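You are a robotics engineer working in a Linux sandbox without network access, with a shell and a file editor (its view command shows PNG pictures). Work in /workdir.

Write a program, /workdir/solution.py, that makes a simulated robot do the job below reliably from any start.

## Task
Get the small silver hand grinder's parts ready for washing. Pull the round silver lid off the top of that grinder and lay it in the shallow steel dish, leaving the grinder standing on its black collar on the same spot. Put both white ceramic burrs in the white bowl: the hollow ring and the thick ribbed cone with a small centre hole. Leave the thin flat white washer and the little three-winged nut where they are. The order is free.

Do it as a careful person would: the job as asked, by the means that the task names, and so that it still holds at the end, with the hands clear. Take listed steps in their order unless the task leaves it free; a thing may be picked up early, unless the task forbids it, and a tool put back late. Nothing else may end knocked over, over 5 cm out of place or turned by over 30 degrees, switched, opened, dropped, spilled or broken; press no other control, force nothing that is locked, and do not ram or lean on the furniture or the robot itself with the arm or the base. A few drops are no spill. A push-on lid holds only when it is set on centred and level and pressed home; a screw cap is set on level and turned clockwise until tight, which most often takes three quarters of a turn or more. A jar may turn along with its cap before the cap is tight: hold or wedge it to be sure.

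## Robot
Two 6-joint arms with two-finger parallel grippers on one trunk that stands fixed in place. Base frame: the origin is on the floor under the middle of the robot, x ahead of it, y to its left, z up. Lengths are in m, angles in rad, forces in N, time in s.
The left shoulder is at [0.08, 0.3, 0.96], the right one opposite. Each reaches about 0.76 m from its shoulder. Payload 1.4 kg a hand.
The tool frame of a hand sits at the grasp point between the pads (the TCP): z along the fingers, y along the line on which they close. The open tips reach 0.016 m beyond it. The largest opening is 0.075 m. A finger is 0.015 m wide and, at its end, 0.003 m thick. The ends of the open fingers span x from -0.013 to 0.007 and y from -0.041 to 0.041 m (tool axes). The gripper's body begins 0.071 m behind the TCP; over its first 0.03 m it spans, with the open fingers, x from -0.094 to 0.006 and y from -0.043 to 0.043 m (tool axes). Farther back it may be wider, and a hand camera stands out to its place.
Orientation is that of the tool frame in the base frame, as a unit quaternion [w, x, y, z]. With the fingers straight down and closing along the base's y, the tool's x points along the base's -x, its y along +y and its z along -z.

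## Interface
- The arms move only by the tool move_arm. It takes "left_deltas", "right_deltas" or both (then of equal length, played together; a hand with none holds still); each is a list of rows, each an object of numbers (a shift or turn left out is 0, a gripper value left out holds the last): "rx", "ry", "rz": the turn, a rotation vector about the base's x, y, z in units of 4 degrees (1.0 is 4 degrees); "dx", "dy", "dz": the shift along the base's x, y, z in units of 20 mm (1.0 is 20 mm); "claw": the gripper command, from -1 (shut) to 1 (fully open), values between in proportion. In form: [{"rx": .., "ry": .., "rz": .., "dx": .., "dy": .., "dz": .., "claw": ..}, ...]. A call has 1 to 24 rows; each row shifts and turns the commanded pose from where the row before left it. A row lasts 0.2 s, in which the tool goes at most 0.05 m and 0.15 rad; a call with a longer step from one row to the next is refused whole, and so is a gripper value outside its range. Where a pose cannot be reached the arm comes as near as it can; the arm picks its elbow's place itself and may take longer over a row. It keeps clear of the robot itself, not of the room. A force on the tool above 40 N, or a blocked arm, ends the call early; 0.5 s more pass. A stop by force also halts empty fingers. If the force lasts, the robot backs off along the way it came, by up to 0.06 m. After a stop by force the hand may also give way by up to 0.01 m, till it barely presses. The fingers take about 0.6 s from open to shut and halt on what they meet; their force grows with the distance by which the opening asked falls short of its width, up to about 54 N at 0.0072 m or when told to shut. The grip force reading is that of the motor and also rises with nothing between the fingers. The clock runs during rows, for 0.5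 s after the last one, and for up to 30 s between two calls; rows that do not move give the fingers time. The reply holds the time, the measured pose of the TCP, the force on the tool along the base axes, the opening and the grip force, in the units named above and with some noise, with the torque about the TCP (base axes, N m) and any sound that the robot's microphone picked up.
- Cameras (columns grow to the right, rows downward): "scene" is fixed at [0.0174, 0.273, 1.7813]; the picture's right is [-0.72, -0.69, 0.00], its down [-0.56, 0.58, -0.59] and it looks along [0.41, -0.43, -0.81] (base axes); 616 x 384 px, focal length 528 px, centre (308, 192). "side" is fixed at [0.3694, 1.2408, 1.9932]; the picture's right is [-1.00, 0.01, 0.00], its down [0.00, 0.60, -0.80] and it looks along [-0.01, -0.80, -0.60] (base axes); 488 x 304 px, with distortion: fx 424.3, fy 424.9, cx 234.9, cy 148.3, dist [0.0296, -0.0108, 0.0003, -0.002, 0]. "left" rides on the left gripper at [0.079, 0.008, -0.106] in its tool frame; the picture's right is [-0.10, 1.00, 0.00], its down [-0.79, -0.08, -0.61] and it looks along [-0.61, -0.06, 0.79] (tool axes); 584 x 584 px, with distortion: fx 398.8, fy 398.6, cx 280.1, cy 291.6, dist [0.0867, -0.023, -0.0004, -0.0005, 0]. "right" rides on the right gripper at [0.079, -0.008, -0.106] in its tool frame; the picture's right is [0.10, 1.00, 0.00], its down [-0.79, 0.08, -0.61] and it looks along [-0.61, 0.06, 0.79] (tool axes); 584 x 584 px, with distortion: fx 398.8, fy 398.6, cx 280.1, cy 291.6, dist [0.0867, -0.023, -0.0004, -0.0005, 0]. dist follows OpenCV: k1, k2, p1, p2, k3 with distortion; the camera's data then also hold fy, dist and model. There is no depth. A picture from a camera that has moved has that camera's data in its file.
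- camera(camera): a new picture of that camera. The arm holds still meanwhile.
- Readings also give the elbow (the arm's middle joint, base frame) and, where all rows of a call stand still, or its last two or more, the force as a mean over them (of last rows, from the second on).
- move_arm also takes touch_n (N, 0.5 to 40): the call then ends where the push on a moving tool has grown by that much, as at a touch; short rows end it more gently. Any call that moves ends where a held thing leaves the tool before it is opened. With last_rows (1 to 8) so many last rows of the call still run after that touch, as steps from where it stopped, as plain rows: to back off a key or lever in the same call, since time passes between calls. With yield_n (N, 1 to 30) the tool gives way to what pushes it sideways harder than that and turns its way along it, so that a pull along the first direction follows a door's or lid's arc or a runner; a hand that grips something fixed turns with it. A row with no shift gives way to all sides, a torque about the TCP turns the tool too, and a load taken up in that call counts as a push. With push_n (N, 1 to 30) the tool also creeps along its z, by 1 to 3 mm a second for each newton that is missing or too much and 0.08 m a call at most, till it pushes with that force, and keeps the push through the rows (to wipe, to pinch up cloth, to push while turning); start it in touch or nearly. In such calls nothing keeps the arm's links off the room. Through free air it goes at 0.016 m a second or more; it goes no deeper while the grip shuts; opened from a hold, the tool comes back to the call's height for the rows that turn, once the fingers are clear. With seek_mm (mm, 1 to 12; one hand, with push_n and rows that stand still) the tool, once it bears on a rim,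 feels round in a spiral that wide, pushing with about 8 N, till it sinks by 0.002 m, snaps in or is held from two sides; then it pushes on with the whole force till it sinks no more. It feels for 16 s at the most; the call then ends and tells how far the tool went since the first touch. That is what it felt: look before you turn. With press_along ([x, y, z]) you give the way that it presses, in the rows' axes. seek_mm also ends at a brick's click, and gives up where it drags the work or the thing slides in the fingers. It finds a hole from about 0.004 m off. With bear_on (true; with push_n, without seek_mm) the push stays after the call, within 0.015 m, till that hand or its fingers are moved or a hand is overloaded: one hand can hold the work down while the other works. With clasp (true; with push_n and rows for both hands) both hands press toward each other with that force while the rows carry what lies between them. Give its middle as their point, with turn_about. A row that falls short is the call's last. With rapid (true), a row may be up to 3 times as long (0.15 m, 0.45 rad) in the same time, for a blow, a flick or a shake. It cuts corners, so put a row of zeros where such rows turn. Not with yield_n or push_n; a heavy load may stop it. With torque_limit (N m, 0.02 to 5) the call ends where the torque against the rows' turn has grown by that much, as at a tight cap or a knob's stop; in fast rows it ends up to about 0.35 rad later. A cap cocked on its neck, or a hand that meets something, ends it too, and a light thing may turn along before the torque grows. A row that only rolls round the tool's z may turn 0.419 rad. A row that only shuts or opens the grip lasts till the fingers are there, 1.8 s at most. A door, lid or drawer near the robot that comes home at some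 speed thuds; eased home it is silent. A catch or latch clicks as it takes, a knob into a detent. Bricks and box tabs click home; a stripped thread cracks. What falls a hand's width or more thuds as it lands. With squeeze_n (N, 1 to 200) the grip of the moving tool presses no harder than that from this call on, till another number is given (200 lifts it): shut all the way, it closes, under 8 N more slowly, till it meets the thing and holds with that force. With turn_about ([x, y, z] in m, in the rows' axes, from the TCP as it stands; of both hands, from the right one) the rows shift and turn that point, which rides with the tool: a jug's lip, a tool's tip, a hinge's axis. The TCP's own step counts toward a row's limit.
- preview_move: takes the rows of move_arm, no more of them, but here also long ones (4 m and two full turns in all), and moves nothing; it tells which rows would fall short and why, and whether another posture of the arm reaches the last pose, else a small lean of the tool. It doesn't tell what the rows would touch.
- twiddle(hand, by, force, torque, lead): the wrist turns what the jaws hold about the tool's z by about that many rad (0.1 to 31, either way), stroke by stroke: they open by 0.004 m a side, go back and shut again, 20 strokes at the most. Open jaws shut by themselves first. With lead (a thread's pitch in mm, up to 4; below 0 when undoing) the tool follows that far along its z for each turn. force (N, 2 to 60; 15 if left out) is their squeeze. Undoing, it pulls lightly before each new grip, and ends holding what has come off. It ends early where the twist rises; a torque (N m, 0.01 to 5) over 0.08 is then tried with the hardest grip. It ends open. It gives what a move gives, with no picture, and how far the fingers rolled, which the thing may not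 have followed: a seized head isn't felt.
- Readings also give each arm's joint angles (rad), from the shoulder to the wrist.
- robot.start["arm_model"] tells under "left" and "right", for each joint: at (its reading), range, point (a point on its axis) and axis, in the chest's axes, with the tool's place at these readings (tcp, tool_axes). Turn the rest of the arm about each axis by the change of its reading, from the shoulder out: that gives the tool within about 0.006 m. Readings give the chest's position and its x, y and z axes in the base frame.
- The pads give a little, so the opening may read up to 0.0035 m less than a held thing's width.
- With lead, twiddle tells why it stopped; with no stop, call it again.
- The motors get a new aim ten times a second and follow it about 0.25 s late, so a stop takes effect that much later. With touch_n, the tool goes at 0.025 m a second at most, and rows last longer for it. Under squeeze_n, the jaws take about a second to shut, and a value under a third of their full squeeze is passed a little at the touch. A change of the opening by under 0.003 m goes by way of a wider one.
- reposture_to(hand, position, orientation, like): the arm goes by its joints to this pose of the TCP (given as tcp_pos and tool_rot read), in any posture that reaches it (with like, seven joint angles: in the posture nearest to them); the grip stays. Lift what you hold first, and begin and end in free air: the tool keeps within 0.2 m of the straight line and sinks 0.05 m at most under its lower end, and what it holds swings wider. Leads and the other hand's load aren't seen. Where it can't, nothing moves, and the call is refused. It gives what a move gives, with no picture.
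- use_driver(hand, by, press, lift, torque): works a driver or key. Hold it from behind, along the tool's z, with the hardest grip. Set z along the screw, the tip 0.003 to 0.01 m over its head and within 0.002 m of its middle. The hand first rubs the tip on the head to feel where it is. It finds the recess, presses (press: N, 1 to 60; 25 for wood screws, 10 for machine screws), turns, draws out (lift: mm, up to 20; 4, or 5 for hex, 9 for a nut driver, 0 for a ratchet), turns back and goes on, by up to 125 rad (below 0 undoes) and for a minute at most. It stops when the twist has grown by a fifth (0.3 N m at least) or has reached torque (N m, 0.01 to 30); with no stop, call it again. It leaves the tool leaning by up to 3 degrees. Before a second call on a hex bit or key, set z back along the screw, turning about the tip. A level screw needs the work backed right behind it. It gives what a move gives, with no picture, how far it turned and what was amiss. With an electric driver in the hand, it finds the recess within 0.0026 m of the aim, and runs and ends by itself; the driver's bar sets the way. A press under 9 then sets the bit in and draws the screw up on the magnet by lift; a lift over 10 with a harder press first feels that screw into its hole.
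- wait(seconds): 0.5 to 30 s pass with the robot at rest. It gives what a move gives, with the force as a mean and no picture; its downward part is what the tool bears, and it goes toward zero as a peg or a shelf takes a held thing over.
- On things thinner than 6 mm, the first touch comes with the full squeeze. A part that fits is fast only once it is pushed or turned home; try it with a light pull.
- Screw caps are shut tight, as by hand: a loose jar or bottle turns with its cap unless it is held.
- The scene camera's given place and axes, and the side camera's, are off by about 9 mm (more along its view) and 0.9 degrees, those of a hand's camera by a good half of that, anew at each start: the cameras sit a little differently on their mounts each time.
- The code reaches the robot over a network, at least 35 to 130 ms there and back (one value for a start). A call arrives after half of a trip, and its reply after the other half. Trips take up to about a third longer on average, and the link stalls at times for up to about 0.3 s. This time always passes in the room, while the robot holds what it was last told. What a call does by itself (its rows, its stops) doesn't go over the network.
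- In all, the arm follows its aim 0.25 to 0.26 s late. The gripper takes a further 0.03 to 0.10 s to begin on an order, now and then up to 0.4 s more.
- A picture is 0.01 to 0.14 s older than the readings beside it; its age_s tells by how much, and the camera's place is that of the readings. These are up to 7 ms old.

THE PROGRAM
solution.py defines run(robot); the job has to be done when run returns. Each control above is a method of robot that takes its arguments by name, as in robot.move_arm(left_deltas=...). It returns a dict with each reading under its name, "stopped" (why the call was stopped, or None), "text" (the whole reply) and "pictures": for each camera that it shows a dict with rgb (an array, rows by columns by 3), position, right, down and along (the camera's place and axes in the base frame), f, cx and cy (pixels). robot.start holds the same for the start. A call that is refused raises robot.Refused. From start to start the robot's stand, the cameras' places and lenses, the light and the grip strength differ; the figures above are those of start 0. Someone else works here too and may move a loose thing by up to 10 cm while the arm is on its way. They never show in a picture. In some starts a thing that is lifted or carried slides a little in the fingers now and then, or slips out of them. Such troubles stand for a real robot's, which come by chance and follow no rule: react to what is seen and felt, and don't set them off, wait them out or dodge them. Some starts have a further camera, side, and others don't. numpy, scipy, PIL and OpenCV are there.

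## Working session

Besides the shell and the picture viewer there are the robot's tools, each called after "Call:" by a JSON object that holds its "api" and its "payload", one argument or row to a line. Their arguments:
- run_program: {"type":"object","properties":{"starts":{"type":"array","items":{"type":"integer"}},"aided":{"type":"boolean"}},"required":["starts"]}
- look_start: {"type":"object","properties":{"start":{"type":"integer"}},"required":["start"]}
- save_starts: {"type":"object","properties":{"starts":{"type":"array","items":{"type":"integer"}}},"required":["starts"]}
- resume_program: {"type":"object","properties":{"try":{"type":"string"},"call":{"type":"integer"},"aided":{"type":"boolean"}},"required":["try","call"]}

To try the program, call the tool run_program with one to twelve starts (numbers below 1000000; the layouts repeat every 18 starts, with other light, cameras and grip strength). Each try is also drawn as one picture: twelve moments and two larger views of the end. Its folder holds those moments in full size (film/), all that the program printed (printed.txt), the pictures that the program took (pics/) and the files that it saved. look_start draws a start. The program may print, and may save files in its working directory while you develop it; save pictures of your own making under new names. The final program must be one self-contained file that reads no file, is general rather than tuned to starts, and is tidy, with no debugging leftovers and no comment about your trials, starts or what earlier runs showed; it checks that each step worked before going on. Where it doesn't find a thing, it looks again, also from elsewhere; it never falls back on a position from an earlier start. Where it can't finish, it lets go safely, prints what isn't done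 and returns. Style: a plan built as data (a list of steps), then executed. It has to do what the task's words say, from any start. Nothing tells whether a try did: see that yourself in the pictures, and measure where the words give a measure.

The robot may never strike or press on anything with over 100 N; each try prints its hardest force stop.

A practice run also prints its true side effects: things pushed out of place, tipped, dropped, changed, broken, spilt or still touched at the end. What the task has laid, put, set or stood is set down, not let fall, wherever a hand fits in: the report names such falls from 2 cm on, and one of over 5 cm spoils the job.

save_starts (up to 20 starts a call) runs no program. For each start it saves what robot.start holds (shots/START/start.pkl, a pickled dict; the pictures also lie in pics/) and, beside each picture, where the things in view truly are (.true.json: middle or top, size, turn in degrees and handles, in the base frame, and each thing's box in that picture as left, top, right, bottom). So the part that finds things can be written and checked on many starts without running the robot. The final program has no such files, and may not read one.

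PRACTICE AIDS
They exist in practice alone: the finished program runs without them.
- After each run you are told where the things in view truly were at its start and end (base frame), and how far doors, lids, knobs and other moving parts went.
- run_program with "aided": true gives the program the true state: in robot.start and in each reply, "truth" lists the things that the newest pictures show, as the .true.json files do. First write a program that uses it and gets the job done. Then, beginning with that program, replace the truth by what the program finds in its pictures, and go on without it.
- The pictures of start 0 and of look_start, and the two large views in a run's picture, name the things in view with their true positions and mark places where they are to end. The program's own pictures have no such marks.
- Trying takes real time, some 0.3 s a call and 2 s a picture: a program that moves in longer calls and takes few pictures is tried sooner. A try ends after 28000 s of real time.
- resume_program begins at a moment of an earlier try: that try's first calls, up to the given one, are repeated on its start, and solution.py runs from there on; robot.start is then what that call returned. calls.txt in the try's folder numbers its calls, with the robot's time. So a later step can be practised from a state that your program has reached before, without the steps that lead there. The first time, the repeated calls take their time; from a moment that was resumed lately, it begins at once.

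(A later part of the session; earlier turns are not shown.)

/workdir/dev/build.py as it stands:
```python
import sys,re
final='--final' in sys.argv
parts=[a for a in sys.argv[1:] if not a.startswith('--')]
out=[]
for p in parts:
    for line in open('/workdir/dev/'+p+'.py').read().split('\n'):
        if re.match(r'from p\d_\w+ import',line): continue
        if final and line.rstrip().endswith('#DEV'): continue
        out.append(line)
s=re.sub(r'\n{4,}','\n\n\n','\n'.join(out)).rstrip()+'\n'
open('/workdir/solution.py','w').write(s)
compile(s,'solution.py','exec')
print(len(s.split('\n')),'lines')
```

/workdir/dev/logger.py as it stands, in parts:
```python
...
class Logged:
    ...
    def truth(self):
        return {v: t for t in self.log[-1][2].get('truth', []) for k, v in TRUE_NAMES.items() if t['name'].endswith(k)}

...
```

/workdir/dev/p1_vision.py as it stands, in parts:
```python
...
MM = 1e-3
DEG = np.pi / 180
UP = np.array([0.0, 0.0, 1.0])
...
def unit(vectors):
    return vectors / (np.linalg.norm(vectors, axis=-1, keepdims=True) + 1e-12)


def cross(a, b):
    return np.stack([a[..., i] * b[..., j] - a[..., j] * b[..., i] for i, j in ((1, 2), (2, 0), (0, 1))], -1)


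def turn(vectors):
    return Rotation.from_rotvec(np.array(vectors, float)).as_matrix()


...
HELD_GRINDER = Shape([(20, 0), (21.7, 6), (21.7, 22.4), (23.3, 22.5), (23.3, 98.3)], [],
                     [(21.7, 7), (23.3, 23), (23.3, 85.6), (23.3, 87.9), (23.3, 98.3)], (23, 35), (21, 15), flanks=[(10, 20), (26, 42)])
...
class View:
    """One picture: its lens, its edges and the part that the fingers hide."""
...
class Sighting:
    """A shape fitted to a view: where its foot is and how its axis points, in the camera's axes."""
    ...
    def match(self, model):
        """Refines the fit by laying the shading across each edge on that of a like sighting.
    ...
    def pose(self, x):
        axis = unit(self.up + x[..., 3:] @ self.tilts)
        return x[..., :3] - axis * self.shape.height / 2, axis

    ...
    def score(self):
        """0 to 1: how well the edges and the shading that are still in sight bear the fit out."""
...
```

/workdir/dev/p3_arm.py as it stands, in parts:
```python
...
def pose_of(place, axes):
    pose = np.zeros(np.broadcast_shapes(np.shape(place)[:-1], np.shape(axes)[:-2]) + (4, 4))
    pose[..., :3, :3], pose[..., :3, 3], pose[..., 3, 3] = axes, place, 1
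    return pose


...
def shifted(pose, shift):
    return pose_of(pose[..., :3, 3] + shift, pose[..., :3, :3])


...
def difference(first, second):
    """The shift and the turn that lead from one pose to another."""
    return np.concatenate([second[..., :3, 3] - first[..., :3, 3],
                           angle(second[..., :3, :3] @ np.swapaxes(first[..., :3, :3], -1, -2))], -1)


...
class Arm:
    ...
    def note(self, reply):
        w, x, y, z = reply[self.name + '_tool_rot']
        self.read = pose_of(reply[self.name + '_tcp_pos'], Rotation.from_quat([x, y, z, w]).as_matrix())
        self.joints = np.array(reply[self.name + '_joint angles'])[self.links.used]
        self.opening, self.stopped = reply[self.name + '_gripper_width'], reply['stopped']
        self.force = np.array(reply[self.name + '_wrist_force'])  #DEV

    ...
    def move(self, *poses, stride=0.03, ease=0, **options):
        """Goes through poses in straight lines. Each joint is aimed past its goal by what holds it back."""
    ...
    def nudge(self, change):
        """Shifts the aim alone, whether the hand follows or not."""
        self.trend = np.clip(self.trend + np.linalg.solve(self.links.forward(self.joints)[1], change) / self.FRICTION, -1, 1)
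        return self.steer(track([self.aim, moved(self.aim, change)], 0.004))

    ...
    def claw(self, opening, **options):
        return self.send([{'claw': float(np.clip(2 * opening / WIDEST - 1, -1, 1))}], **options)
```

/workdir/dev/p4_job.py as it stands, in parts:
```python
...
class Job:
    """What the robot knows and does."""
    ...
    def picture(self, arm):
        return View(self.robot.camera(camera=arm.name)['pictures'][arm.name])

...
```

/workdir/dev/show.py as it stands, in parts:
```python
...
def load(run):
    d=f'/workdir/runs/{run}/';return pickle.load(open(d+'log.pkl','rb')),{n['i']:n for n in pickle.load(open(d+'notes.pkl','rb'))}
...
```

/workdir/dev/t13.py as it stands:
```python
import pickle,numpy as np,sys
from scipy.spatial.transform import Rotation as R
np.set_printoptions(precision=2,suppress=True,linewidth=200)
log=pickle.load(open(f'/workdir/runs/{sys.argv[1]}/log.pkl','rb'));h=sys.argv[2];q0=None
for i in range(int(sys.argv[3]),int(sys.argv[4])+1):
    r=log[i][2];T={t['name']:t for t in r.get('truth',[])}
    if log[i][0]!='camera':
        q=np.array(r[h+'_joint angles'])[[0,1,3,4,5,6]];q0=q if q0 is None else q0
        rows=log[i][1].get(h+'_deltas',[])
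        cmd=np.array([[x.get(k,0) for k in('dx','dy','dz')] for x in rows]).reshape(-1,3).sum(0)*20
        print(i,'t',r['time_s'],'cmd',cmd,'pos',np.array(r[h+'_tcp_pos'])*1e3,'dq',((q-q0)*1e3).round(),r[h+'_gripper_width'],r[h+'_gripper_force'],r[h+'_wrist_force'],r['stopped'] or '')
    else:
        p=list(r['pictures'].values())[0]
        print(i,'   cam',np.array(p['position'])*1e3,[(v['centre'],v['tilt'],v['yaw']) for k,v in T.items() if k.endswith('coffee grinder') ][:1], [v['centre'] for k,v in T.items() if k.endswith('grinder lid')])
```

```bash
cd /workdir/dev; cat > t14.py <<'E'
import pickle,numpy as np,sys,glob
np.set_printoptions(precision=1,suppress=True,linewidth=200)
for run in sys.argv[1:]:
    log=pickle.load(open(f'/workdir/runs/{run}/log.pkl','rb'));prev=None;hist={'left':[],'right':[]}
    print(run)
    for i,(n,kw,r) in enumerate(log):
        if n not in('move_arm','start','wait'): continue
        for h in('left','right'):
            q=np.array(r[h+'_joint angles'])[[0,1,3,4,5,6]]*1e3;p=np.array(r[h+'_tcp_pos'])*1e3
            rows=kw.get(h+'_deltas',[]);cmd=np.abs([[x.get(k,0) for k in('dx','dy','dz','rx','ry','rz')] for x in rows]).sum() if rows else 0
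            H=hist[h]
            if len(H)>1 and cmd==0:
                d=p-H[-1][1]
                if rows or np.abs(d).max()>0.8: print(' ',i,h[0],'claw' if rows else 'idle','dt %.1f'%(r['time_s']-H[-1][2]),'dp',d,'dq',(q-H[-1][0]).round().astype(int),'prev dq',(H[-1][0]-H[-2][0]).round().astype(int),'q3 %d'%q[2],H[-1][3],r[h+'_wrist_force'])
            H.append((q,p,r['time_s'],r[h+'_wrist_force']))
E
python3 t14.py 010_start2 010_start4 008_start2 008_start0 008_start1 | cut -c1-190
```

```text
010_start2
  2 l claw dt 1.0 dp [ 1.2 -0.7  0.9] dq [ 1  1 -2 -5  0  0] prev dq [ 177 -125 -799  455 -150 -302] q3 1258 [-6.1, 2.0, -6.9] [1.0, 0.1, 0.7]
  4 l claw dt 1.1 dp [0.1 0.  0. ] dq [ 2  0 -1  0  0 -2] prev dq [ 1  1 -2 -5  0  0] q3 1257 [1.0, 0.1, 0.7] [-1.0, 0.4, -1.5]
  8 r claw dt 0.9 dp [0.  0.2 0.1] dq [ 0  0  0  0 -2  0] prev dq [ 185 -135 -798  471 -145 -292] q3 1267 [-4.0, -1.2, -3.3] [-2.5, -0.9, -4.2]
  10 r claw dt 1.1 dp [0.  0.3 0.1] dq [ 0  0 -2  0 -2  0] prev dq [ 0  0  0  0 -2  0] q3 1265 [-2.5, -0.9, -4.2] [-3.9, -1.4, -3.7]
  14 l claw dt 1.0 dp [ 0.5 -0.4  0.3] dq [  0   6 -12   7   0   7] prev dq [ 138  761 -500 -129  152  342] q3 745 [-11.0, 4.0, -4.8] [-6.0, 2.4, -1.7]
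  25 l claw dt 1.9 dp [-1.6  1.3  2.5] dq [  0   3 -16  21   5   2] prev dq [ 0 -5  2  1  0  0] q3 803 [6.4, -2.5, 0.9] [-3.2, 0.9, -0.2]
  34 l claw dt 1.1 dp [ 0.6 -0.3  0.2] dq [ 0  0  2 -3  0  0] prev dq [ -2  19  61 -80   0  -3] q3 756 [-3.7, 1.4, -0.8] [-1.6, 0.2, 1.4]
  38 l claw dt 1.2 dp [ 0.1 -0.8 -2.9] dq [  2  -9  30 -26   0   0] prev dq [-306   72   91 -397 -545 -747] q3 852 [-4.1, 0.2, -1.8] [4.8, -0.6, 1.2]
  46 l claw dt 1.9 dp [ 0.8 -0.1 -0.2] dq [ 2  4 -5 -2  7  4] prev dq [  0  15 -21  13   0   7] q3 688 [-6.3, 2.0, -0.3] [6.4, -1.0, 2.9]
  55 l claw dt 1.0 dp [ 2.8 -1.8  1.6] dq [  0   0   2 -18  -2   0] prev dq [ -4  71 -28 -45  -2   1] q3 1470 [-4.2, 1.7, -1.4] [-0.9, 0.5, 1.7]
  59 l claw dt 0.9 dp [ 0.4 -0.5 -0.9] dq [ -1   0  11 -16  -7  -1] prev dq [-243  545 -641  -33 -956 -739] q3 899 [-2.1, -0.4, 0.0] [-4.7, 0.0, -0.5]
  65 l claw dt 2.5 dp [ 1.4 -0.2 -6.2] dq [  0   2  16 -17   9   1] prev dq [  47   92 -150   12   41   37] q3 459 [0.0, -0.2, 1.4] [-5.8, 2.1, -1.6]
010_start4
  2 l claw dt 0.9 dp [ 0.2 -1.   0.3] dq [ 2  0  0 -2  0  0] prev dq [ 187 -120 -806  454 -159 -290] q3 1255 [3.4, -2.2, 5.5] [-0.6, 0.3, 0.4]
  4 l claw dt 1.5 dp [0.1 0.1 0. ] dq [ 0  0  0  0  0 -2] prev dq [ 2  0  0 -2  0  0] q3 1255 [-0.6, 0.3, 0.4] [-0.6, 0.7, -1.2]
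  8 r claw dt 1.0 dp [0.3 0.4 0.2] dq [ 1  0  0 -2  2  0] prev dq [ 185 -129 -801  469 -149 -292] q3 1265 [-4.5, -0.9, -3.5] [-1.2, -0.7, -2.3]
  10 r claw dt 1.0 dp [ 0.  -0.1  0. ] dq [ 0  0  0  0  0 -1] prev dq [ 1  0  0 -2  2  0] q3 1265 [-1.2, -0.7, -2.3] [0.7, -0.4, 0.5]
  14 l claw dt 0.9 dp [ 0.7 -0.2  0.5] dq [ 0 -2  2 -5  0  6] prev dq [  91  726 -381 -367  131  312] q3 876 [-6.6, 3.1, -1.9] [-0.7, 0.1, 0.8]
  22 l claw dt 2.3 dp [-0.1 -0.3  0.3] dq [0 0 0 0 0 0] prev dq [  0  12 -19  14  -3   0] q3 733 [-9.1, 3.7, -2.7] [-5.1, 2.6, 0.5]
  32 l claw dt 1.1 dp [ 0.  -0.2  0. ] dq [2 0 2 0 0 0] prev dq [ -2  -2  18 -18  -3  -5] q3 620 [-5.3, 2.2, -1.4] [-4.9, 1.9, -1.6]
  36 l claw dt 0.8 dp [-0.2 -0.3  0.1] dq [ 0  0  0  0 -3  0] prev dq [-261  -63  433 -627 -468 -475] q3 972 [6.8, -2.5, 1.6] [6.5, -1.9, 1.9]
  46 l claw dt 2.2 dp [ 1.  -0.1 -2.7] dq [  0   2   8 -12   3   1] prev dq [  0   8 -14   7   0   4] q3 710 [-13.2, 3.7, -1.0] [9.9, -2.4, 1.5]
  57 l claw dt 1.4 dp [0.3 0.  0. ] dq [ 0  0  0 -2  0  0] prev dq [  0  10 -11  19  -2   0] q3 867 [-3.9, 3.1, -0.4] [0.2, 0.1, 1.3]
  61 l claw dt 1.0 dp [-0.2 -0.3 -0.2] dq [2 0 0 0 0 0] prev dq [ 192  -45  442 -946  417  208] q3 1332 [0.0, 0.5, 2.4] [-0.1, -0.2, 0.7]
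  67 l claw dt 2.7 dp [0.4 0.5 0.5] dq [-2  2 -5  3 -2 -8] prev dq [ -24  103 -143   35  -26  -16] q3 941 [-8.7, 6.7, -2.0] [-4.7, 4.0, 0.2]
  102 r claw dt 1.0 dp [1.6 0.2 0.4] dq [ 0  0  2 -9  0  2] prev dq [ -54  385  -65 -143 -759 -932] q3 1201 [-5.3, 1.4, -2.5] [1.5, -0.3, 1.0]
  114 r claw dt 2.8 dp [ 0.6 -1.8  1.8] dq [ -3   0 -12  13   7  -1] prev dq [ 0  0 -6  5  0  0] q3 1403 [-3.7, 0.2, -3.0] [-1.9, -0.5, -0.6]
  137 r claw dt 1.5 dp [-0.2  0.8  0.4] dq [ 1 -2  0  0  2  2] prev dq [ -8  94 -63 -23 -12 -12] q3 1939 [-4.4, 0.0, 1.0] [-0.1, 0.8, 0.0]
  141 r claw dt 1.2 dp [0.7 0.4 0.7] dq [  0   9 -12   7   0  -1] prev dq [ -23  -52 -815 1347 -143 -292] q3 1257 [-3.1, -1.3, -3.2] [-0.3, -0.9, -1.5]
  156 l claw dt 1.9 dp [0.1 0.4 0.2] dq [ 0  0  0 -2  4 -2] prev dq [ -2  -9  68 -92   3  -2] q3 974 [4.7, -5.1, -0.2] [5.6, -4.1, 0.0]
  160 l claw dt 0.7 dp [0.  0.1 0. ] dq [0 0 0 0 0 0] prev dq [-535 -611 -110 1356 -591 -521] q3 1255 [-2.6, -1.6, -4.1] [-1.5, -1.0, -2.6]
008_start2
  2 l claw dt 0.9 dp [ 0.2  0.  -0.1] dq [0 0 0 0 0 0] prev dq [ 177 -125 -797  455 -152 -304] q3 1262 [-5.8, 2.2, -6.5] [-3.8, 1.5, -2.8]
  4 l claw dt 1.1 dp [0.  0.1 0. ] dq [0 0 0 0 0 0] prev dq [0 0 0 0 0 0] q3 1262 [-3.8, 1.5, -2.8] [-1.6, 0.8, -1.9]
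  8 r claw dt 1.0 dp [1.6 0.9 0.4] dq [-2  7 -7  2 -8 -8] prev dq [ 187 -135 -798  473 -142 -287] q3 1260 [-3.5, -0.6, -3.0] [-1.0, 0.5, -2.9]
  10 r claw dt 1.0 dp [-0.1  0.3  0.1] dq [ 0  0  0  0 -2  0] prev dq [-2  7 -7  2 -8 -8] q3 1260 [-1.0, 0.5, -2.9] [-2.1, -1.0, -1.5]
  14 l claw dt 1.0 dp [-0.1 -0.4 -0.3] dq [2 0 0 0 5 0] prev dq [ 136  768 -527 -123  147  340] q3 733 [0.0, 0.7, 1.2] [-4.8, 3.2, -2.3]
  20 l claw dt 1.9 dp [ 0.2  0.  -2.6] dq [  2   0  11 -10   7   0] prev dq [  9  34  24 -65  12   2] q3 812 [0.5, 0.6, 2.3] [-2.1, 2.0, 0.9]
  29 l claw dt 1.1 dp [ 0.1  0.  -2.2] dq [-2  0 10 -8  0  0] prev dq [  -3  -23  155 -143    4    0] q3 724 [2.4, -2.9, 2.0] [2.4, -2.7, 0.7]
  33 l claw dt 1.3 dp [ 0.  -0.1 -2.5] dq [ -1  -2  12 -11  -4   0] prev dq [-336  124   18 -338 -646 -870] q3 768 [3.2, -0.4, 0.6] [4.8, -1.4, 1.7]
  39 l claw dt 1.9 dp [ 0.4 -0.2 -4.4] dq [  0  23 -30  19   1  -2] prev dq [ 30  17  35 -78  11  42] q3 618 [-0.1, 0.3, 1.4] [-8.2, 1.7, -0.1]
  48 l claw dt 1.1 dp [ 2.6 -1.6  1.3] dq [  0   0   0 -14   0   0] prev dq [  5  65  -9 -69  10   5] q3 1391 [-3.9, 3.1, -1.6] [-1.2, 1.1, 0.1]
  52 l claw dt 1.0 dp [ 0.3 -0.5 -1.1] dq [  0   0   7 -11  -2   6] prev dq [-248  511 -548 -153 -966 -747] q3 876 [5.7, -1.9, 1.4] [4.7, -2.0, 1.5]
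  59 l claw dt 0.8 dp [ 0.   0.  -0.2] dq [0 2 0 0 0 0] prev dq [  10 -145  290 -219   52  108] q3 925 [6.6, -0.5, -1.5] [0.9, 0.4, -2.1]
008_start0
  2 l claw dt 1.0 dp [ 0.2 -0.1  0.3] dq [ 0  0  0  0 -1  0] prev dq [ 187  -77 -263 -140 -163 -297] q3 1264 [-5.4, 1.5, -6.4] [-0.9, 0.9, -1.3]
  4 l claw dt 1.1 dp [ 0.  -0.1  0.1] dq [ 0 -2  0  0  0  0] prev dq [ 0  0  0  0 -1  0] q3 1264 [-0.9, 0.9, -1.3] [-1.2, 0.8, 0.3]
  8 r claw dt 1.0 dp [0.9 0.4 0.5] dq [ 0  0 -2 -5  2  0] prev dq [ 819  -17 -314 -124 -149  334] q3 1267 [-0.9, -0.3, -0.8] [-1.7, -0.7, 0.7]
  10 r claw dt 1.0 dp [ 0.5  0.  -0.5] dq [0 2 0 2 0 0] prev dq [ 0  0 -2 -5  2  0] q3 1267 [-1.7, -0.7, 0.7] [-2.6, -0.6, -2.7]
  14 l claw dt 1.0 dp [ 1.7 -1.1 -0.2] dq [  4   7 -13   1   3   0] prev dq [ 180  559 -169 -205  159  299] q3 1080 [-5.8, 2.3, -0.9] [-4.2, 2.2, -1.8]
  20 l claw dt 2.2 dp [ 0.3  0.4 -3.7] dq [-2  7  2 -4  0  0] prev dq [ -2  33  30 -68   3 -13] q3 1159 [-0.1, -0.5, 1.8] [0.2, -0.9, 1.5]
  29 l claw dt 1.1 dp [0.6 0.6 0. ] dq [ 0  0  0 -1  2  0] prev dq [ -1  47   7 -62   2  -2] q3 1194 [-2.0, 1.4, -1.8] [-1.9, 1.0, -0.2]
  33 l claw dt 0.8 dp [-0.8  0.5 -1.6] dq [ 0 -1  9 -2  0  0] prev dq [-129  247 -326  -40   64  108] q3 742 [1.5, -1.6, 2.1] [2.3, -1.8, 1.5]
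  39 l claw dt 3.0 dp [ 2.5 -1.3 -1.5] dq [  2   0   9 -18   6   7] prev dq [  0  80 -71  -5   5   5] q3 648 [-2.6, 1.9, -0.1] [8.5, -3.5, 4.0]
008_start1
  2 l claw dt 1.0 dp [ 1.7 -0.5  0.6] dq [  1   7 -10   0   0   1] prev dq [ 190 -131 -794  466 -147 -293] q3 1257 [-5.9, 1.1, -6.8] [-2.4, 0.8, -2.6]
  4 l claw dt 1.2 dp [-0.1 -0.2  0. ] dq [0 0 0 0 0 0] prev dq [  1   7 -10   0   0   1] q3 1257 [-2.4, 0.8, -2.6] [-1.2, 0.9, -2.6]
  8 r claw dt 1.0 dp [0.  0.  0.1] dq [0 0 0 0 0 0] prev dq [ 182 -131 -801  473 -163 -295] q3 1264 [-2.7, -1.7, -3.8] [-2.0, -1.1, -2.0]
  10 r claw dt 1.2 dp [0.  0.1 0. ] dq [0 0 0 0 0 0] prev dq [0 0 0 0 0 0] q3 1264 [-2.0, -1.1, -2.0] [-1.0, -0.6, -2.5]
  14 l claw dt 0.8 dp [ 0.2 -0.1 -0.5] dq [ 0  0  2 -1  0  3] prev dq [ 112  738 -456 -356  114  185] q3 801 [-10.3, 3.9, -5.4] [1.4, -0.2, 1.6]
  20 l claw dt 2.4 dp [ 1.1 -0.2  0.1] dq [ 2  2 -5  0  6  0] prev dq [  0  68 -39 -48   1   5] q3 759 [-1.0, -0.3, 0.5] [-2.0, 0.4, -1.0]
```

```bash
cd /workdir/dev; cat a1.py | head -30; python3 t13.py 006_start2 right 15 62 | cut -c1-150
```

```text
import sys,pickle
from p3_arm import *
np.set_printoptions(precision=1,suppress=True,linewidth=220,formatter={'float':lambda x:'%4.0f'%x})
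log=pickle.load(open(f'/workdir/runs/{sys.argv[1]}/log.pkl','rb'))
class R: start=log[0][2]
a=Arm(R,sys.argv[2]);J=lambda r:np.array(r[a.name+'_joint angles'])[a.links.used];pq=J(R.start)
lo=int(sys.argv[3]) if len(sys.argv)>3 else 0
for i,(n,kw,r) in enumerate(log):
    if n=='move_arm' and a.name+'_deltas' in kw:
        rows=kw[a.name+'_deltas'];aims=[a.aim]
        for row in rows: aims.append(moved(aims[-1],np.array([row.get(k,0) for k in ('dx','dy','dz','rx','ry','rz')])*np.repeat([0.02,4*DEG],3)))
        a.aim=aims[-1];a.note(r)
        if r['stopped']: a.aim=a.read
        Q=a.links.inverse(np.array(aims+[a.read]),a.SLANT)[0];q=J(r)
        if i>=lo and len(rows)>1: print('%3d %2d'%(i,len(rows)),'last',np.clip((Q[-2]-Q[-4])*1e3,-99,99),'lag',(Q[-2]-q)*1e3,'dq',np.clip((q-pq)*1e3,-99,99),'ik-q',(Q[-1]-q)*1e3,'q3 %.2f'%q[2],a.read[:3,3]*1e3)
        pq=q
15 t 25.9 cmd [ 18.41   3.68 -24.44] pos [ 554.2  -79.6 1044.8] dq [0. 0. 0. 0. 0. 0.] 0.0749 0.1 [-7.5, -2.8, -3.2] 
16 t 26.6 cmd [0. 0. 4.] pos [ 556.7  -78.5 1049.9] dq [  2.   8. -29.   8.   0.  -4.] 0.0749 0.2 [-8.9, -3.5, -4.8] 
17 t 27.4 cmd [0 0 0] pos [ 556.8  -78.6 1050. ] dq [  0.   7. -29.   8.   0.  -4.] 0.0749 0.1 [-5.3, -2.6, -3.5] 
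18 t 28.2 cmd [0 0 0] pos [ 556.8  -78.6 1050. ] dq [  0.   7. -29.   8.   0.  -4.] 0.0749 0.0 [-5.9, -2.0, -2.6] 
19 t 28.9 cmd [0 0 0] pos [ 556.9  -78.6 1050.1] dq [  0.   7. -29.   8.   0.  -4.] 0.0749 0.0 [-5.9, -1.8, -3.8] 
20 t 29.7 cmd [0. 0. 4.] pos [ 557.7  -78.4 1054. ] dq [  0.  19. -62.  29.  -2.  -4.] 0.0749 0.0 [1.8, 0.4, 1.0] 
21 t 30.4 cmd [0 0 0] pos [ 557.7  -78.2 1053.8] dq [  0.  19. -62.  29.   0.  -4.] 0.0749 0.1 [-4.0, -1.2, -2.8] 
22 t 31.2 cmd [0 0 0] pos [ 557.7  -78.3 1053.8] dq [  0.  19. -62.  29.   0.  -4.] 0.0749 0.0 [-3.9, -0.9, -1.6] 
23 t 31.9 cmd [0 0 0] pos [ 557.7  -78.3 1053.8] dq [  0.  19. -62.  29.   0.  -4.] 0.0749 0.0 [-3.9, -1.1, -2.3] 
24 t 32.7 cmd [ 0.  0. -4.] pos [ 557.3  -78.  1049.2] dq [  2.  19. -47.  21.   0.  -4.] 0.0749 0.2 [3.8, 2.3, 2.6] 
25 t 33.4 cmd [0 0 0] pos [ 557.3  -78.  1049. ] dq [  2.  19. -47.  21.   0.  -4.] 0.0749 0.0 [1.5, 0.9, 1.7] 
26 t 34.2 cmd [0 0 0] pos [ 557.3  -78.  1049. ] dq [  2.  19. -47.  21.   0.  -4.] 0.0749 0.0 [1.9, 0.9, 1.5] 
27 t 35.0 cmd [0 0 0] pos [ 557.3  -78.  1048.9] dq [  2.  19. -47.  21.   0.  -4.] 0.0749 0.0 [1.4, 0.8, 1.3] 
28 t 35.7 cmd [ 0.  0. -4.] pos [ 558.2  -77.7 1045.2] dq [  2.  19. -34.   8.   0.  -4.] 0.0749 0.1 [3.1, 1.0, 2.9] 
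29 t 36.5 cmd [0 0 0] pos [ 558.2  -77.7 1045.1] dq [  2.  19. -33.   8.   0.  -4.] 0.0749 0.1 [2.2, 0.8, 2.0] 
30 t 37.2 cmd [0 0 0] pos [ 558.1  -77.7 1045. ] dq [  2.  19. -33.   8.   0.  -4.] 0.0749 0.1 [2.4, 1.0, 2.3] 
31 t 38.0 cmd [0 0 0] pos [ 558.1  -77.8 1045. ] dq [  2.  19. -33.   8.   0.  -4.] 0.0749 0.0 [2.1, 1.1, 1.3] 
32 t 38.7 cmd [ 0.  0. -1.] pos [ 557.8  -78.  1039.5] dq [  0.  19. -15.   0.   0.  -4.] 0.0749 0.1 [3.2, 1.4, 3.1] 
33 t 39.5 cmd [0 0 0] pos [ 557.8  -78.  1039.4] dq [  0.  19. -15.   0.   0.  -4.] 0.0749 0.1 [3.5, 1.3, 2.1] 
34 t 40.2 cmd [0 0 0] pos [ 557.8  -78.  1039.4] dq [  0.  19. -15.   0.   0.  -4.] 0.0749 0.1 [2.7, 2.1, 2.8] 
35 t 41.0 cmd [0 0 0] pos [ 557.8  -78.  1039.4] dq [  0.  19. -15.   0.   0.  -4.] 0.0749 0.1 [3.0, 2.0, 1.4] 
36 t 41.8 cmd [ 0.  0. -1.] pos [ 557.8  -78.  1039.3] dq [  0.  19. -15.   0.   0.  -4.] 0.0749 0.0 [3.4, 1.3, 2.2] 
37 t 42.5 cmd [0 0 0] pos [ 557.8  -78.  1039.3] dq [  0.  19. -14.   0.   0.  -4.] 0.0749 0.2 [3.1, 2.1, 2.1] 
38 t 43.3 cmd [0 0 0] pos [ 557.8  -78.  1039.3] dq [  0.  19. -14.   0.   0.  -4.] 0.0749 0.1 [4.0, 1.2, 2.0] 
39 t 44.0 cmd [0 0 0] pos [ 557.8  -78.  1039.3] dq [  0.  19. -14.   0.   0.  -4.] 0.0749 0.0 [3.5, 1.7, 2.2] 
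40 t 44.8 cmd [ 0.  0. -1.] pos [ 558.5  -77.9 1038.1] dq [ 0. 19. -8. -9.  0. -4.] 0.0749 0.0 [4.1, 2.1, 4.4] 
41 t 45.5 cmd [0 0 0] pos [ 558.4  -77.9 1038. ] dq [ 0. 19. -8. -9.  0. -4.] 0.0749 0.0 [4.9, 2.0, 2.0] 
42 t 46.3 cmd [0 0 0] pos [ 558.4  -77.9 1038. ] dq [ 0. 19. -8. -9.  0. -4.] 0.0749 0.1 [4.1, 2.4, 2.6] 
43 t 47.1 cmd [0 0 0] pos [ 558.4  -77.9 1037.9] dq [ 0. 19. -8. -9.  0. -4.] 0.0749 0.1 [4.1, 2.0, 2.0] 
44 t 47.8 cmd [4. 0. 0.] pos [ 560.8  -78.  1042.4] dq [ -1.  22. -24.  -7.  -4.  -7.] 0.0749 0.0 [-12.6, -4.7, -5.7] 
45 t 48.6 cmd [0 0 0] pos [ 560.9  -78.3 1042.6] dq [ -3.  22. -24.  -7.  -4.  -7.] 0.0749 0.0 [-6.3, -1.7, -3.9] 
46 t 49.3 cmd [0 0 0] pos [ 560.9  -78.3 1042.6] dq [ -3.  22. -24.  -7.  -4.  -7.] 0.0749 0.0 [-5.7, -2.6, -3.7] 
47 t 50.1 cmd [0 0 0] pos [ 561.   -78.3 1042.6] dq [ -3.  22. -24.  -7.  -4.  -7.] 0.0749 0.0 [-6.6, -2.2, -3.2] 
48 t 50.9 cmd [4. 0. 0.] pos [ 565.7  -77.6 1043.1] dq [ -5.  45. -61.   3.  -6.  -9.] 0.0749 0.1 [-7.3, -2.3, -3.9] 
49 t 51.6 cmd [0 0 0] pos [ 565.7  -77.6 1043.2] dq [ -5.  45. -61.   3.  -6.  -9.] 0.0749 0.1 [-6.1, -2.7, -2.9] 
50 t 52.4 cmd [0 0 0] pos [ 565.7  -77.6 1043.2] dq [ -5.  45. -61.   3.  -6.  -9.] 0.0749 0.0 [-6.5, -2.5, -3.5] 
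51 t 53.1 cmd [0 0 0] pos [ 565.8  -77.6 1043.3] dq [ -5.  45. -61.   3.  -6.  -9.] 0.0749 0.0 [-6.4, -2.0, -3.8] 
52 t 53.9 cmd [1. 0. 0.] pos [ 567.   -77.4 1044.2] dq [ -5.  50. -75.   8.  -6.  -9.] 0.0749 0.0 [-6.7, -2.7, -3.9] 
53 t 54.7 cmd [0 0 0] pos [ 567.2  -77.2 1044.4] dq [ -5.  52. -78.  10.  -6.  -9.] 0.0749 0.0 [-6.4, -2.6, -3.4] 
54 t 55.4 cmd [0 0 0] pos [ 567.2  -77.2 1044.4] dq [ -5.  52. -78.  10.  -6.  -9.] 0.0749 0.1 [-6.1, -2.1, -3.0] 
55 t 56.2 cmd [0 0 0] pos [ 567.3  -77.2 1044.4] dq [ -5.  52. -78.  10.  -6.  -9.] 0.0749 0.1 [-6.6, -2.0, -3.3] 
56 t 56.9 cmd [-4.  0.  0.] pos [ 564.7  -77.3 1035.5] dq [ -3.  52. -52.   3.  -6.  -9.] 0.0749 0.0 [4.4, 2.1, 2.3] 
57 t 57.7 cmd [0 0 0] pos [ 564.7  -77.3 1035.4] dq [ -3.  52. -52.   3.  -6.  -9.] 0.0749 0.0 [4.1, 1.2, 1.5] 
58 t 58.4 cmd [0 0 0] pos [ 564.7  -77.3 1035.4] dq [ -3.  52. -52.   3.  -6.  -9.] 0.0749 0.0 [4.2, 1.4, 1.1] 
59 t 59.2 cmd [0 0 0] pos [ 564.7  -77.3 1035.4] dq [ -3.  52. -52.   3.  -6.  -9.] 0.0749 0.1 [4.5, 1.8, 0.4] 
60 t 59.9 cmd [-4.  0.  0.] pos [ 560.6  -78.  1032.4] dq [ -1.  38. -22.  -4.  -6.  -7.] 0.0749 0.1 [6.4, 2.1, 3.9] 
61 t 60.7 cmd [0 0 0] pos [ 560.5  -78.  1032.4] dq [ -1.  38. -22.  -4.  -6.  -7.] 0.0749 0.0 [6.5, 2.3, 2.7] 
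62 t 61.4 cmd [0 0 0] pos [ 560.5  -78.  1032.4] dq [ -1.  38. -22.  -4.  -6.  -7.] 0.0749 0.1 [5.9, 2.6, 2.1] 
```

```bash
cd /workdir/dev; cat > x6.py <<'E'
from p4_job import *
def run(robot):
    d='/workdir/runs/010_start4/';log=pickle.load(open(d+'log.pkl','rb'));notes={n['i']:n for n in pickle.load(open(d+'notes.pkl','rb'))}
    now=robot.start;robot.start=log[0][2];J=Job(robot);a=J.left;n=notes[66]
    a.eye.told,a.eye.mount,a.error=n['told'],n['mount'],n['error']
    a.note(robot.wait(seconds=0.5));a.aim=a.read
    ref=Sighting(View(log[66][2]['pictures']['left']),HELD_GRINDER,*n['fits']['grinder'][:2])
    place,axes=a.eye.pose(ref.view,a.error);home,up=place+axes@ref.foot,axes@ref.axis
    F=turn(UP*-15*DEG);last=ref
    def measure():
        nonlocal last
        v=J.picture(a);last=Sighting(v,HELD_GRINDER,last.foot,last.axis);last.match(ref)
        place,axes=a.eye.pose(v,a.error);T=LOG.truth().get('grinder',{})
        return place+axes@last.foot,axes@last.axis,T
    def show(tag,foot,axis,T): print(tag,'foot',np.round((foot-home)@F*1e3,1),'tilt',np.round(((axis-up)@F)[:2]/DEG,2),'true',T.get('tilt'),T.get('centre'),'score %.2f'%last.score(),a.force)
    for tx,ty,gap in TESTS:
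        foot,axis,T=measure();want=unit(up+F@[tx*DEG,ty*DEG,0]);R=turn(cross(axis,want))
        goal=pose_of(home+UP*gap*MM+R@(a.pose[:3,3]-foot),R@a.pose[:3,:3])
        a.move(shifted(goal,UP*0.003),stride=0.003)
        for k in range(14):
            miss=difference(a.pose,goal);fm=miss[:3]+cross(miss[3:],foot-a.pose[:3,3])
            if abs(fm[2])<0.001 and np.linalg.norm(miss[3:5])<0.3*DEG and np.linalg.norm(fm)<0.004:
                a.note(robot.wait(seconds=1));miss=difference(a.pose,goal)
                if abs(miss[2])<0.0015 and np.linalg.norm(miss[3:5])<0.4*DEG: break
            a.nudge(miss*0.7)
        foot,axis,T=measure();show(f'want {tx} {ty} {gap} tries {k}',foot,axis,T)
        a.claw(0.066);a.note(robot.wait(seconds=1.5));foot,axis,T=measure();show('   after',foot,axis,T)
        if T.get('tilt',90)>10: return
        a.claw(0,squeeze_n=40);a.move(shifted(a.pose,UP*0.005),stride=0.003)
E
cat > tests.py <<'E'
TESTS=[(0,0,1.5),(0,0,5),(1,0,1.5),(-1,0,1.5),(0,1,1.5),(1.5,0,1.5),(-1.5,0,1.5),(0,-1.5,1.5),(-2,0,1.5),(0,2,1.5),(2,0,2),(-2.5,0,1.5),(0,2.5,1.5),(-3,0,1.5),(0,3,1.5),(-3.5,0,1.5),(0,3.5,1.5)]
E
python3 build.py p1_vision p2_world p3_arm p4_job x6 tests logger
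```

```text
1137 lines
```

Call:
{"api": "resume_program", "payload": {
  "try": "010_start4",
  "call": 153,
  "aided": true
}}

```text
start 4: the program ran to its end; ended at 259 s after 34 calls; force stops 0; side effects: grinder tipped; grinder was pushed out of place; picture: runs/011_start4/film.png
truly, at the start (base frame, m): small coffee grinder middle [0.63, -0.07, 0.961], turned 90.0 degrees; small grinder cone burr middle [0.64, 0.05, 0.908], turned 90.0 degrees; white cupping bowl middle [0.53, 0.03, 0.929], turned 90.0 degrees; small grinder ring burr middle [0.6, 0.13, 0.907], turned 90.0 degrees; small grinder catch cup middle [0.515, -0.296, 0.926], turned 90.0 degrees; steel parts dish middle [0.56, -0.19, 0.912], turned 90.0 degrees; dark roast jar middle [0.5, -0.64, 0.947], turned 90.0 degrees; coffee press middle [0.54, 0.63, 0.986], turned 110.0 degrees; dark roast jar lid middle [0.5, -0.64, 0.996], turned 90.0 degrees; small grinder lid middle [0.63, -0.07, 1.0], turned 90.0 degrees; plunger middle [0.549, 0.605, 1.023], turned 110.0 degrees
truly, at the end (base frame, m): small coffee grinder middle [0.697, -0.109, 0.924], turned 57.0 degrees; small grinder cone burr middle [0.531, 0.03, 0.915], turned 114.0 degrees; white cupping bowl middle [0.53, 0.03, 0.929], turned 90.0 degrees; small grinder ring burr middle [0.532, 0.03, 0.914], turned 77.0 degrees; small grinder burr spring middle [0.667, -0.09, 0.924], slid to 0.0025 (shut 0.0, open 0.002); small grinder shaft middle [0.684, -0.101, 0.924], turned to 0.2 degrees (shut 0.0, open 360.0); small grinder lid middle [0.73, -0.131, 0.924], turned 57.0 degrees; steel parts dish middle [0.56, -0.19, 0.912], turned 90.0 degrees; small grinder click washer middle [0.775, 0.008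, 0.902], turned 105.0 degrees; small grinder adjustment nut middle [0.805, -0.012, 0.903], turned 130.0 degrees; small grinder crank knob middle [0.848, -0.169, 0.923], turned to -0.0 degrees (shut 0.0, open 360.0); small grinder catch cup middle [0.515, -0.296, 0.926], turned 90.0 degrees; small grinder crank handle middle [0.867, -0.121, 0.902], turned -112.0 degrees; glass succulent planter middle [1.0, -0.05, 0.942], turned 90.0 degrees; dark roast jar lid middle [0.5, -0.64, 0.996], turned 90.0 degrees
truly, parts that move: small grinder crank knob turns from 0 (shut) to 360 (open) degrees: -0 at the start, -0 to -0 on the way, -0 at the end; small grinder burr spring slides from 0 (shut) to 2 (open) mm: 2.5 at the start, 2.5 to 2.5 on the way, 2.5 at the end; small grinder shaft turns from 0 (shut) to 360 (open) degrees: 0.2 at the start, 0.2 to 0.2 on the way, 0.2 at the end
```

```bash
cd /workdir/runs/011_start4; cut -c1-200 trace.txt | head -40; cd /workdir/dev; python3 t13.py 011_start4 left 1 34 | cut -c1-170
```

```text
 10 want 0 0 1.5 tries 5 foot [ 0.4 -0.2  1.6] tilt [-0.05  0.07] true 0 [0.632, -0.069, 0.961] score 0.88 [-0.4  0.1 -1.9]
 13    after foot [ 0.1 -0.7  1.9] tilt [-0.13 -0.02] true 0 [0.632, -0.069, 0.961] score 0.86 [ 2.3 -1.3 -1.1]
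 31 want 0 0 5 tries 12 foot [-0.5  0.2  4.6] tilt [ 0.19 -0.01] true 0 [0.632, -0.068, 0.963] score 0.85 [ 5.6 -3.7 -1.8]
 34    after foot [ 1.  -2.7  5.8] tilt [2.6  3.51] true 90 [0.697, -0.109, 0.924] score 0.16 [ 3.2 -1.1 -1.8]
1 t 227.6 cmd [0. 0. 0.] pos [621.7 -61.9 958.6] dq [0. 0. 0. 0. 0. 0.] 0.0462 35.2 [-7.6, 5.2, -3.1] 
2    cam [496.9 -25.  934.7] [([0.628, -0.068, 0.966], 2, 91.0)] [[0.626, -0.068, 1.006]]
3 t 229.2 cmd [ 3.11 -1.58 -4.95] pos [625.8 -62.4 954.4] dq [  -5.   72. -152.  126.   -9.   12.] 0.0462 35.4 [-8.2, 6.8, -2.9] 
4 t 230.1 cmd [-1.58 -1.32 -0.29] pos [624.9 -63.1 954.7] dq [  -5.   68. -147.  122.   -9.   10.] 0.0462 35.6 [2.8, -2.7, 0.3] 
5 t 231.1 cmd [-0.95 -0.83 -0.5 ] pos [627.1 -66.1 953.4] dq [  -3.   61. -108.   65.   -9.   10.] 0.0462 34.9 [6.1, -4.8, 1.3] 
6 t 232.0 cmd [-2.49  1.27  0.41] pos [626.3 -66.3 953.5] dq [ -2.  56. -96.  58.  -9.  10.] 0.0462 35.0 [5.6, -4.7, 0.6] 
7 t 232.9 cmd [-1.93  1.41  0.34] pos [626.3 -65.  953.3] dq [  -3.   56. -100.   66.   -9.   10.] 0.0462 35.4 [-4.8, 4.1, -1.5] 
8 t 233.9 cmd [-1.93  0.5   0.48] pos [623.7 -64.6 953.6] dq [  -2.   58. -114.   93.   -7.    9.] 0.0462 35.5 [-6.8, 5.5, -2.8] 
9 t 235.4 cmd [0. 0. 0.] pos [623.8 -64.3 954. ] dq [  -2.   56. -114.   93.   -9.   10.] 0.0462 35.7 [-0.4, 0.1, -1.9] 
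10    cam [498.4 -27.3 934.8] [([0.632, -0.069, 0.961], 0, 91.0)] [[0.632, -0.069, 1.0]]
11 t 236.5 cmd [0 0 0] pos [622.6 -63.7 952.5] dq [  -2.   56. -114.  103.   -7.   10.] 0.0662 0.1 [4.2, -0.8, -1.3] 
12 t 238.6 cmd [0. 0. 0.] pos [622.6 -63.8 952.6] dq [  -2.   56. -114.  103.   -7.   10.] 0.0662 0.2 [2.3, -1.3, -1.1] 
13    cam [496.8 -26.8 935.1] [([0.632, -0.069, 0.961], 0, 91.0)] [[0.632, -0.069, 1.0]]
14 t 240.2 cmd [0 0 0] pos [621.  -63.  952.4] dq [   0.   54. -115.  115.   -7.    9.] 0.0462 36.3 [-2.6, 2.6, 0.3] 
15 t 241.4 cmd [ 0.73 -0.55  4.44] pos [619.7 -61.  953. ] dq [  -2.   58. -133.  145.   -7.    9.] 0.0462 35.8 [-4.4, 3.6, -2.7] 
16    cam [493.6 -23.7 938. ] [([0.629, -0.066, 0.961], 1, 91.0)] [[0.63, -0.066, 1.0]]
17 t 242.9 cmd [ 2.49 -2.66 -3.75] pos [621.3 -62.7 955.5] dq [  -2.   72. -169.  164.   -7.    9.] 0.0462 36.2 [-7.2, 5.3, -3.2] 
18 t 243.8 cmd [ 0.7  -0.67  0.18] pos [622.2 -63.6 952.6] dq [  -2.   68. -143.  131.   -7.    9.] 0.0462 36.0 [2.7, -1.9, -0.4] 
19 t 244.8 cmd [ 0.07 -0.04  2.21] pos [622.4 -64.1 952.6] dq [   0.   66. -138.  124.   -7.    7.] 0.0462 35.8 [4.6, -2.7, -0.1] 
20 t 245.8 cmd [-0.07  0.31  2.21] pos [622.5 -64.1 952.7] dq [   0.   66. -140.  126.   -7.    7.] 0.0462 36.5 [1.7, -0.3, -1.8] 
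21 t 246.7 cmd [-0.14  0.31  2.14] pos [622.9 -63.6 952.8] dq [  -2.   68. -142.  126.   -7.    7.] 0.0462 36.1 [-1.5, 1.6, -2.2] 
22 t 247.7 cmd [-0.42 -0.04  2.07] pos [622.1 -63.4 953.4] dq [  -2.   66. -145.  134.   -7.    7.] 0.0462 35.8 [3.7, -2.4, -1.1] 
23 t 248.6 cmd [ 0.14 -0.18  1.65] pos [622.2 -63.3 953.1] dq [  -2.   68. -147.  136.   -7.    7.] 0.0462 35.5 [-0.7, 1.3, -3.0] 
24 t 249.6 cmd [ 0.07 -0.25  1.86] pos [622.4 -63.4 953.2] dq [  -2.   66. -140.  129.   -7.    7.] 0.0462 35.7 [6.5, -4.1, -1.7] 
25 t 250.5 cmd [-0.07 -0.18  1.79] pos [622.2 -63.6 953.2] dq [  -2.   66. -142.  131.   -7.    7.] 0.0462 35.9 [1.5, -2.1, -2.6] 
26 t 251.4 cmd [ 0.07 -0.04  1.79] pos [622.3 -63.3 953.4] dq [  -2.   66. -142.  131.   -7.    7.] 0.0462 36.0 [4.0, -3.6, -1.8] 
27 t 252.4 cmd [-0.   -0.25  1.65] pos [621.9 -63.7 953.4] dq [   0.   66. -143.  134.   -7.    7.] 0.0462 36.4 [-1.0, 0.6, -3.2] 
28 t 253.4 cmd [0.28 0.03 1.65] pos [621.9 -63.6 954.3] dq [   0.   65. -142.  131.   -7.    7.] 0.0462 35.6 [4.2, -2.9, -2.3] 
29 t 254.3 cmd [ 0.28 -0.04  1.02] pos [622.4 -63.4 955.1] dq [  -2.   63. -142.  131.   -7.    9.] 0.0462 36.4 [4.4, -3.8, -1.2] 
30 t 255.8 cmd [0. 0. 0.] pos [622.4 -63.4 955.2] dq [  -2.   63. -142.  131.   -7.    9.] 0.0462 36.5 [5.6, -3.7, -1.8] 
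31    cam [496.2 -26.1 938.3] [([0.632, -0.068, 0.963], 0, 91.0)] [[0.632, -0.068, 1.002]]
32 t 256.9 cmd [0 0 0] pos [623.4 -64.6 957.2] dq [   0.   63. -143.  122.   -7.    7.] 0.0662 0.0 [2.9, -1.4, -2.4] 
33 t 259.0 cmd [0. 0. 0.] pos [623.5 -64.7 957.7] dq [   0.   63. -143.  122.   -7.    7.] 0.0662 0.0 [3.2, -1.1, -1.8] 
34    cam [497.6 -27.1 939.4] [([0.697, -0.109, 0.924], 90, 57.0)] [[0.73, -0.131, 0.924]]
```

```bash
cd /workdir/dev; python3 - <<'E'
s=open('x6.py').read()
s=s.replace("        a.claw(0.066);a.note","""        for sq in (8,3,1):
            a.claw(0,squeeze_n=sq);a.note(robot.wait(seconds=1));foot,axis,T=measure();show(f'   sq {sq} {a.opening} {LOG.log[-2][2]["left_gripper_force"]} {np.round(a.pose[:3,3]*1e3,1)}',foot,axis,T)
        a.claw(0.052);a.note""")
s=s.replace("show('   after',foot,axis,T)","show(f'   after {np.round(a.pose[:3,3]*1e3,1)}',foot,axis,T)")
open('x6.py','w').write(s)
E
cat > tests.py <<'E'
TESTS=[(0,0,3),(0,0,5),(0.5,0,3),(-0.5,0,3),(0,0.5,3),(1,0,3),(-1,0,3),(0,1,3),(1.5,0,3),(-1.5,0,3),(0,-1.5,3),(-2,0,3),(0,2,3),(2,0,3),(-2.5,0,3),(0,2.5,3)]
E
python3 build.py p1_vision p2_world p3_arm p4_job x6 tests logger
```

```text
1139 lines
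```

Call:
{"api": "resume_program", "payload": {
  "try": "010_start4",
  "call": 153,
  "aided": true
}}

```text
start 4: the program ran to its end; ended at 313 s after 74 calls; force stops 0; side effects: grinder tipped; grinder was pushed out of place; picture: runs/012_start4/film.png
truly, at the start (base frame, m): small coffee grinder middle [0.63, -0.07, 0.961], turned 90.0 degrees; small grinder cone burr middle [0.64, 0.05, 0.908], turned 90.0 degrees; white cupping bowl middle [0.53, 0.03, 0.929], turned 90.0 degrees; small grinder ring burr middle [0.6, 0.13, 0.907], turned 90.0 degrees; small grinder catch cup middle [0.515, -0.296, 0.926], turned 90.0 degrees; steel parts dish middle [0.56, -0.19, 0.912], turned 90.0 degrees; dark roast jar middle [0.5, -0.64, 0.947], turned 90.0 degrees; coffee press middle [0.54, 0.63, 0.986], turned 110.0 degrees; dark roast jar lid middle [0.5, -0.64, 0.996], turned 90.0 degrees; small grinder lid middle [0.63, -0.07, 1.0], turned 90.0 degrees; plunger middle [0.549, 0.605, 1.023], turned 110.0 degrees
truly, at the end (base frame, m): small coffee grinder middle [0.578, -0.054, 0.924], turned 71.0 degrees; small grinder cone burr middle [0.531, 0.03, 0.915], turned 114.0 degrees; white cupping bowl middle [0.53, 0.03, 0.929], turned 90.0 degrees; small grinder shaft middle [0.592, -0.059, 0.924], turned to 0.3 degrees (shut 0.0, open 360.0); small grinder lid middle [0.541, -0.041, 0.924], turned 71.0 degrees; steel parts dish middle [0.56, -0.19, 0.912], turned 90.0 degrees; small grinder click washer middle [0.775, 0.008, 0.902], turned 105.0 degrees; small grinder adjustment nut middle [0.805, -0.012, 0.903], turned 130.0 degrees; small grinder crank knob middle [0.848, -0.169, 0.923], turned to -0.0 degrees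 (shut 0.0, open 360.0); small grinder catch cup middle [0.515, -0.296, 0.926], turned 90.0 degrees; small grinder crank handle middle [0.867, -0.121, 0.902], turned -112.0 degrees; glass succulent planter middle [1.0, -0.05, 0.942], turned 90.0 degrees
truly, parts that move: small grinder crank knob turns from 0 (shut) to 360 (open) degrees: -0 at the start, -0 to -0 on the way, -0 at the end; small grinder shaft turns from 0 (shut) to 360 (open) degrees: 0.3 at the start, 0.3 to 0.3 on the way, 0.3 at the end
```

```bash
cd /workdir/runs/012_start4; cut -c1-200 trace.txt | head -40
```

```text
 11 want 0 0 3 tries 6 foot [-1.1  0.7  1.8] tilt [ 0.4  -0.18] true 1 [0.631, -0.068, 0.961] score 0.87 [-1.3  1.5 -2.2]
 14    sq 8 0.0466 11.4 [619.3 -63.9 961.4] foot [-1.2  1.4  1.9] tilt [ 0.39 -0.45] true 1 [0.631, -0.067, 0.961] score 0.88 [ 2.2 -2.1 -1.1]
 17    sq 3 0.0466 5.7 [619.3 -63.9 961.4] foot [-1.2  1.4  1.9] tilt [ 0.35 -0.45] true 1 [0.631, -0.067, 0.961] score 0.87 [ 1.7 -1.3 -1.1]
 20    sq 1 0.0466 5.0 [619.2 -63.9 961.5] foot [-1.6  0.6  1.8] tilt [ 0.37 -0.46] true 1 [0.631, -0.067, 0.961] score 0.87 [-2.1  2.6 -1.6]
 23    after [620.1 -64.5 963. ] foot [-1.5  1.9  1.8] tilt [-0.15 -0.04] true 0 [0.63, -0.067, 0.961] score 0.83 [ 5.6 -3.9  0.5]
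 30 want 0 0 5 tries 1 foot [-0.  -0.6  5. ] tilt [0.1  0.14] true 0 [0.631, -0.069, 0.964] score 0.86 [-1.1  1.1 -0.3]
 33    sq 8 0.0466 10.6 [621.2 -66.4 966.1] foot [-0.4 -1.   4.7] tilt [0.21 0.26] true 0 [0.631, -0.069, 0.963] score 0.86 [-5.2  3.6 -2.4]
 36    sq 3 0.0466 6.3 [621.6 -66.1 966. ] foot [ 0.  -0.9  4.3] tilt [0.22 0.38] true 1 [0.63, -0.07, 0.963] score 0.86 [-4.7  3.4 -1.9]
 39    sq 1 0.0466 5.6 [622.  -65.7 963.5] foot [ 0.7 -0.2  2.3] tilt [0.26 0.33] true 1 [0.631, -0.07, 0.961] score 0.83 [ 2.1 -1.8 -1. ]
 42    after [625.3 -69.4 972.5] foot [-4.5 -2.2 12.4] tilt [6.82 1.15] true 0 [0.631, -0.071, 0.961] score 0.20 [ 1.1 -1.5  0. ]
 56   HALT left stopped in row 5 (left hand): the arm was blocked (hand on something outside); the commanded pose is now the measured one []
 62 want 0.5 0 3 tries 13 foot [ 5.7 -3.2 27.7] tilt [0.38 2.37] true 20 [0.631, -0.071, 0.981] score 0.22 [-5.3  3.5 16.4]
 65    sq 8 0.0466 12.0 [626.3 -68.7 984.2] foot [ 6.2 -3.7 26.3] tilt [-0.86  3.75] true 20 [0.631, -0.071, 0.981] score 0.21 [-7.8  4.6 16.7]
 68    sq 3 0.0466 6.2 [626.3 -68.8 984.2] foot [ 6.4 -4.  26.3] tilt [-1.05  4.41] true 20 [0.631, -0.071, 0.981] score 0.18 [-7.8  5.3 16.9]
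 71    sq 1 0.0466 5.0 [626.3 -68.8 984.2] foot [ 7.9 -3.8 25.9] tilt [-4.44  3.57] true 20 [0.631, -0.071, 0.981] score 0.19 [-8.6  5.4 16.7]
 74    after [626.3 -68.8 984.2] foot [ 4.9 -4.8 25. ] tilt [-0.15  5.23] true 90 [0.578, -0.054, 0.924] score 0.19 [-7.7  5.9 17.2]
```

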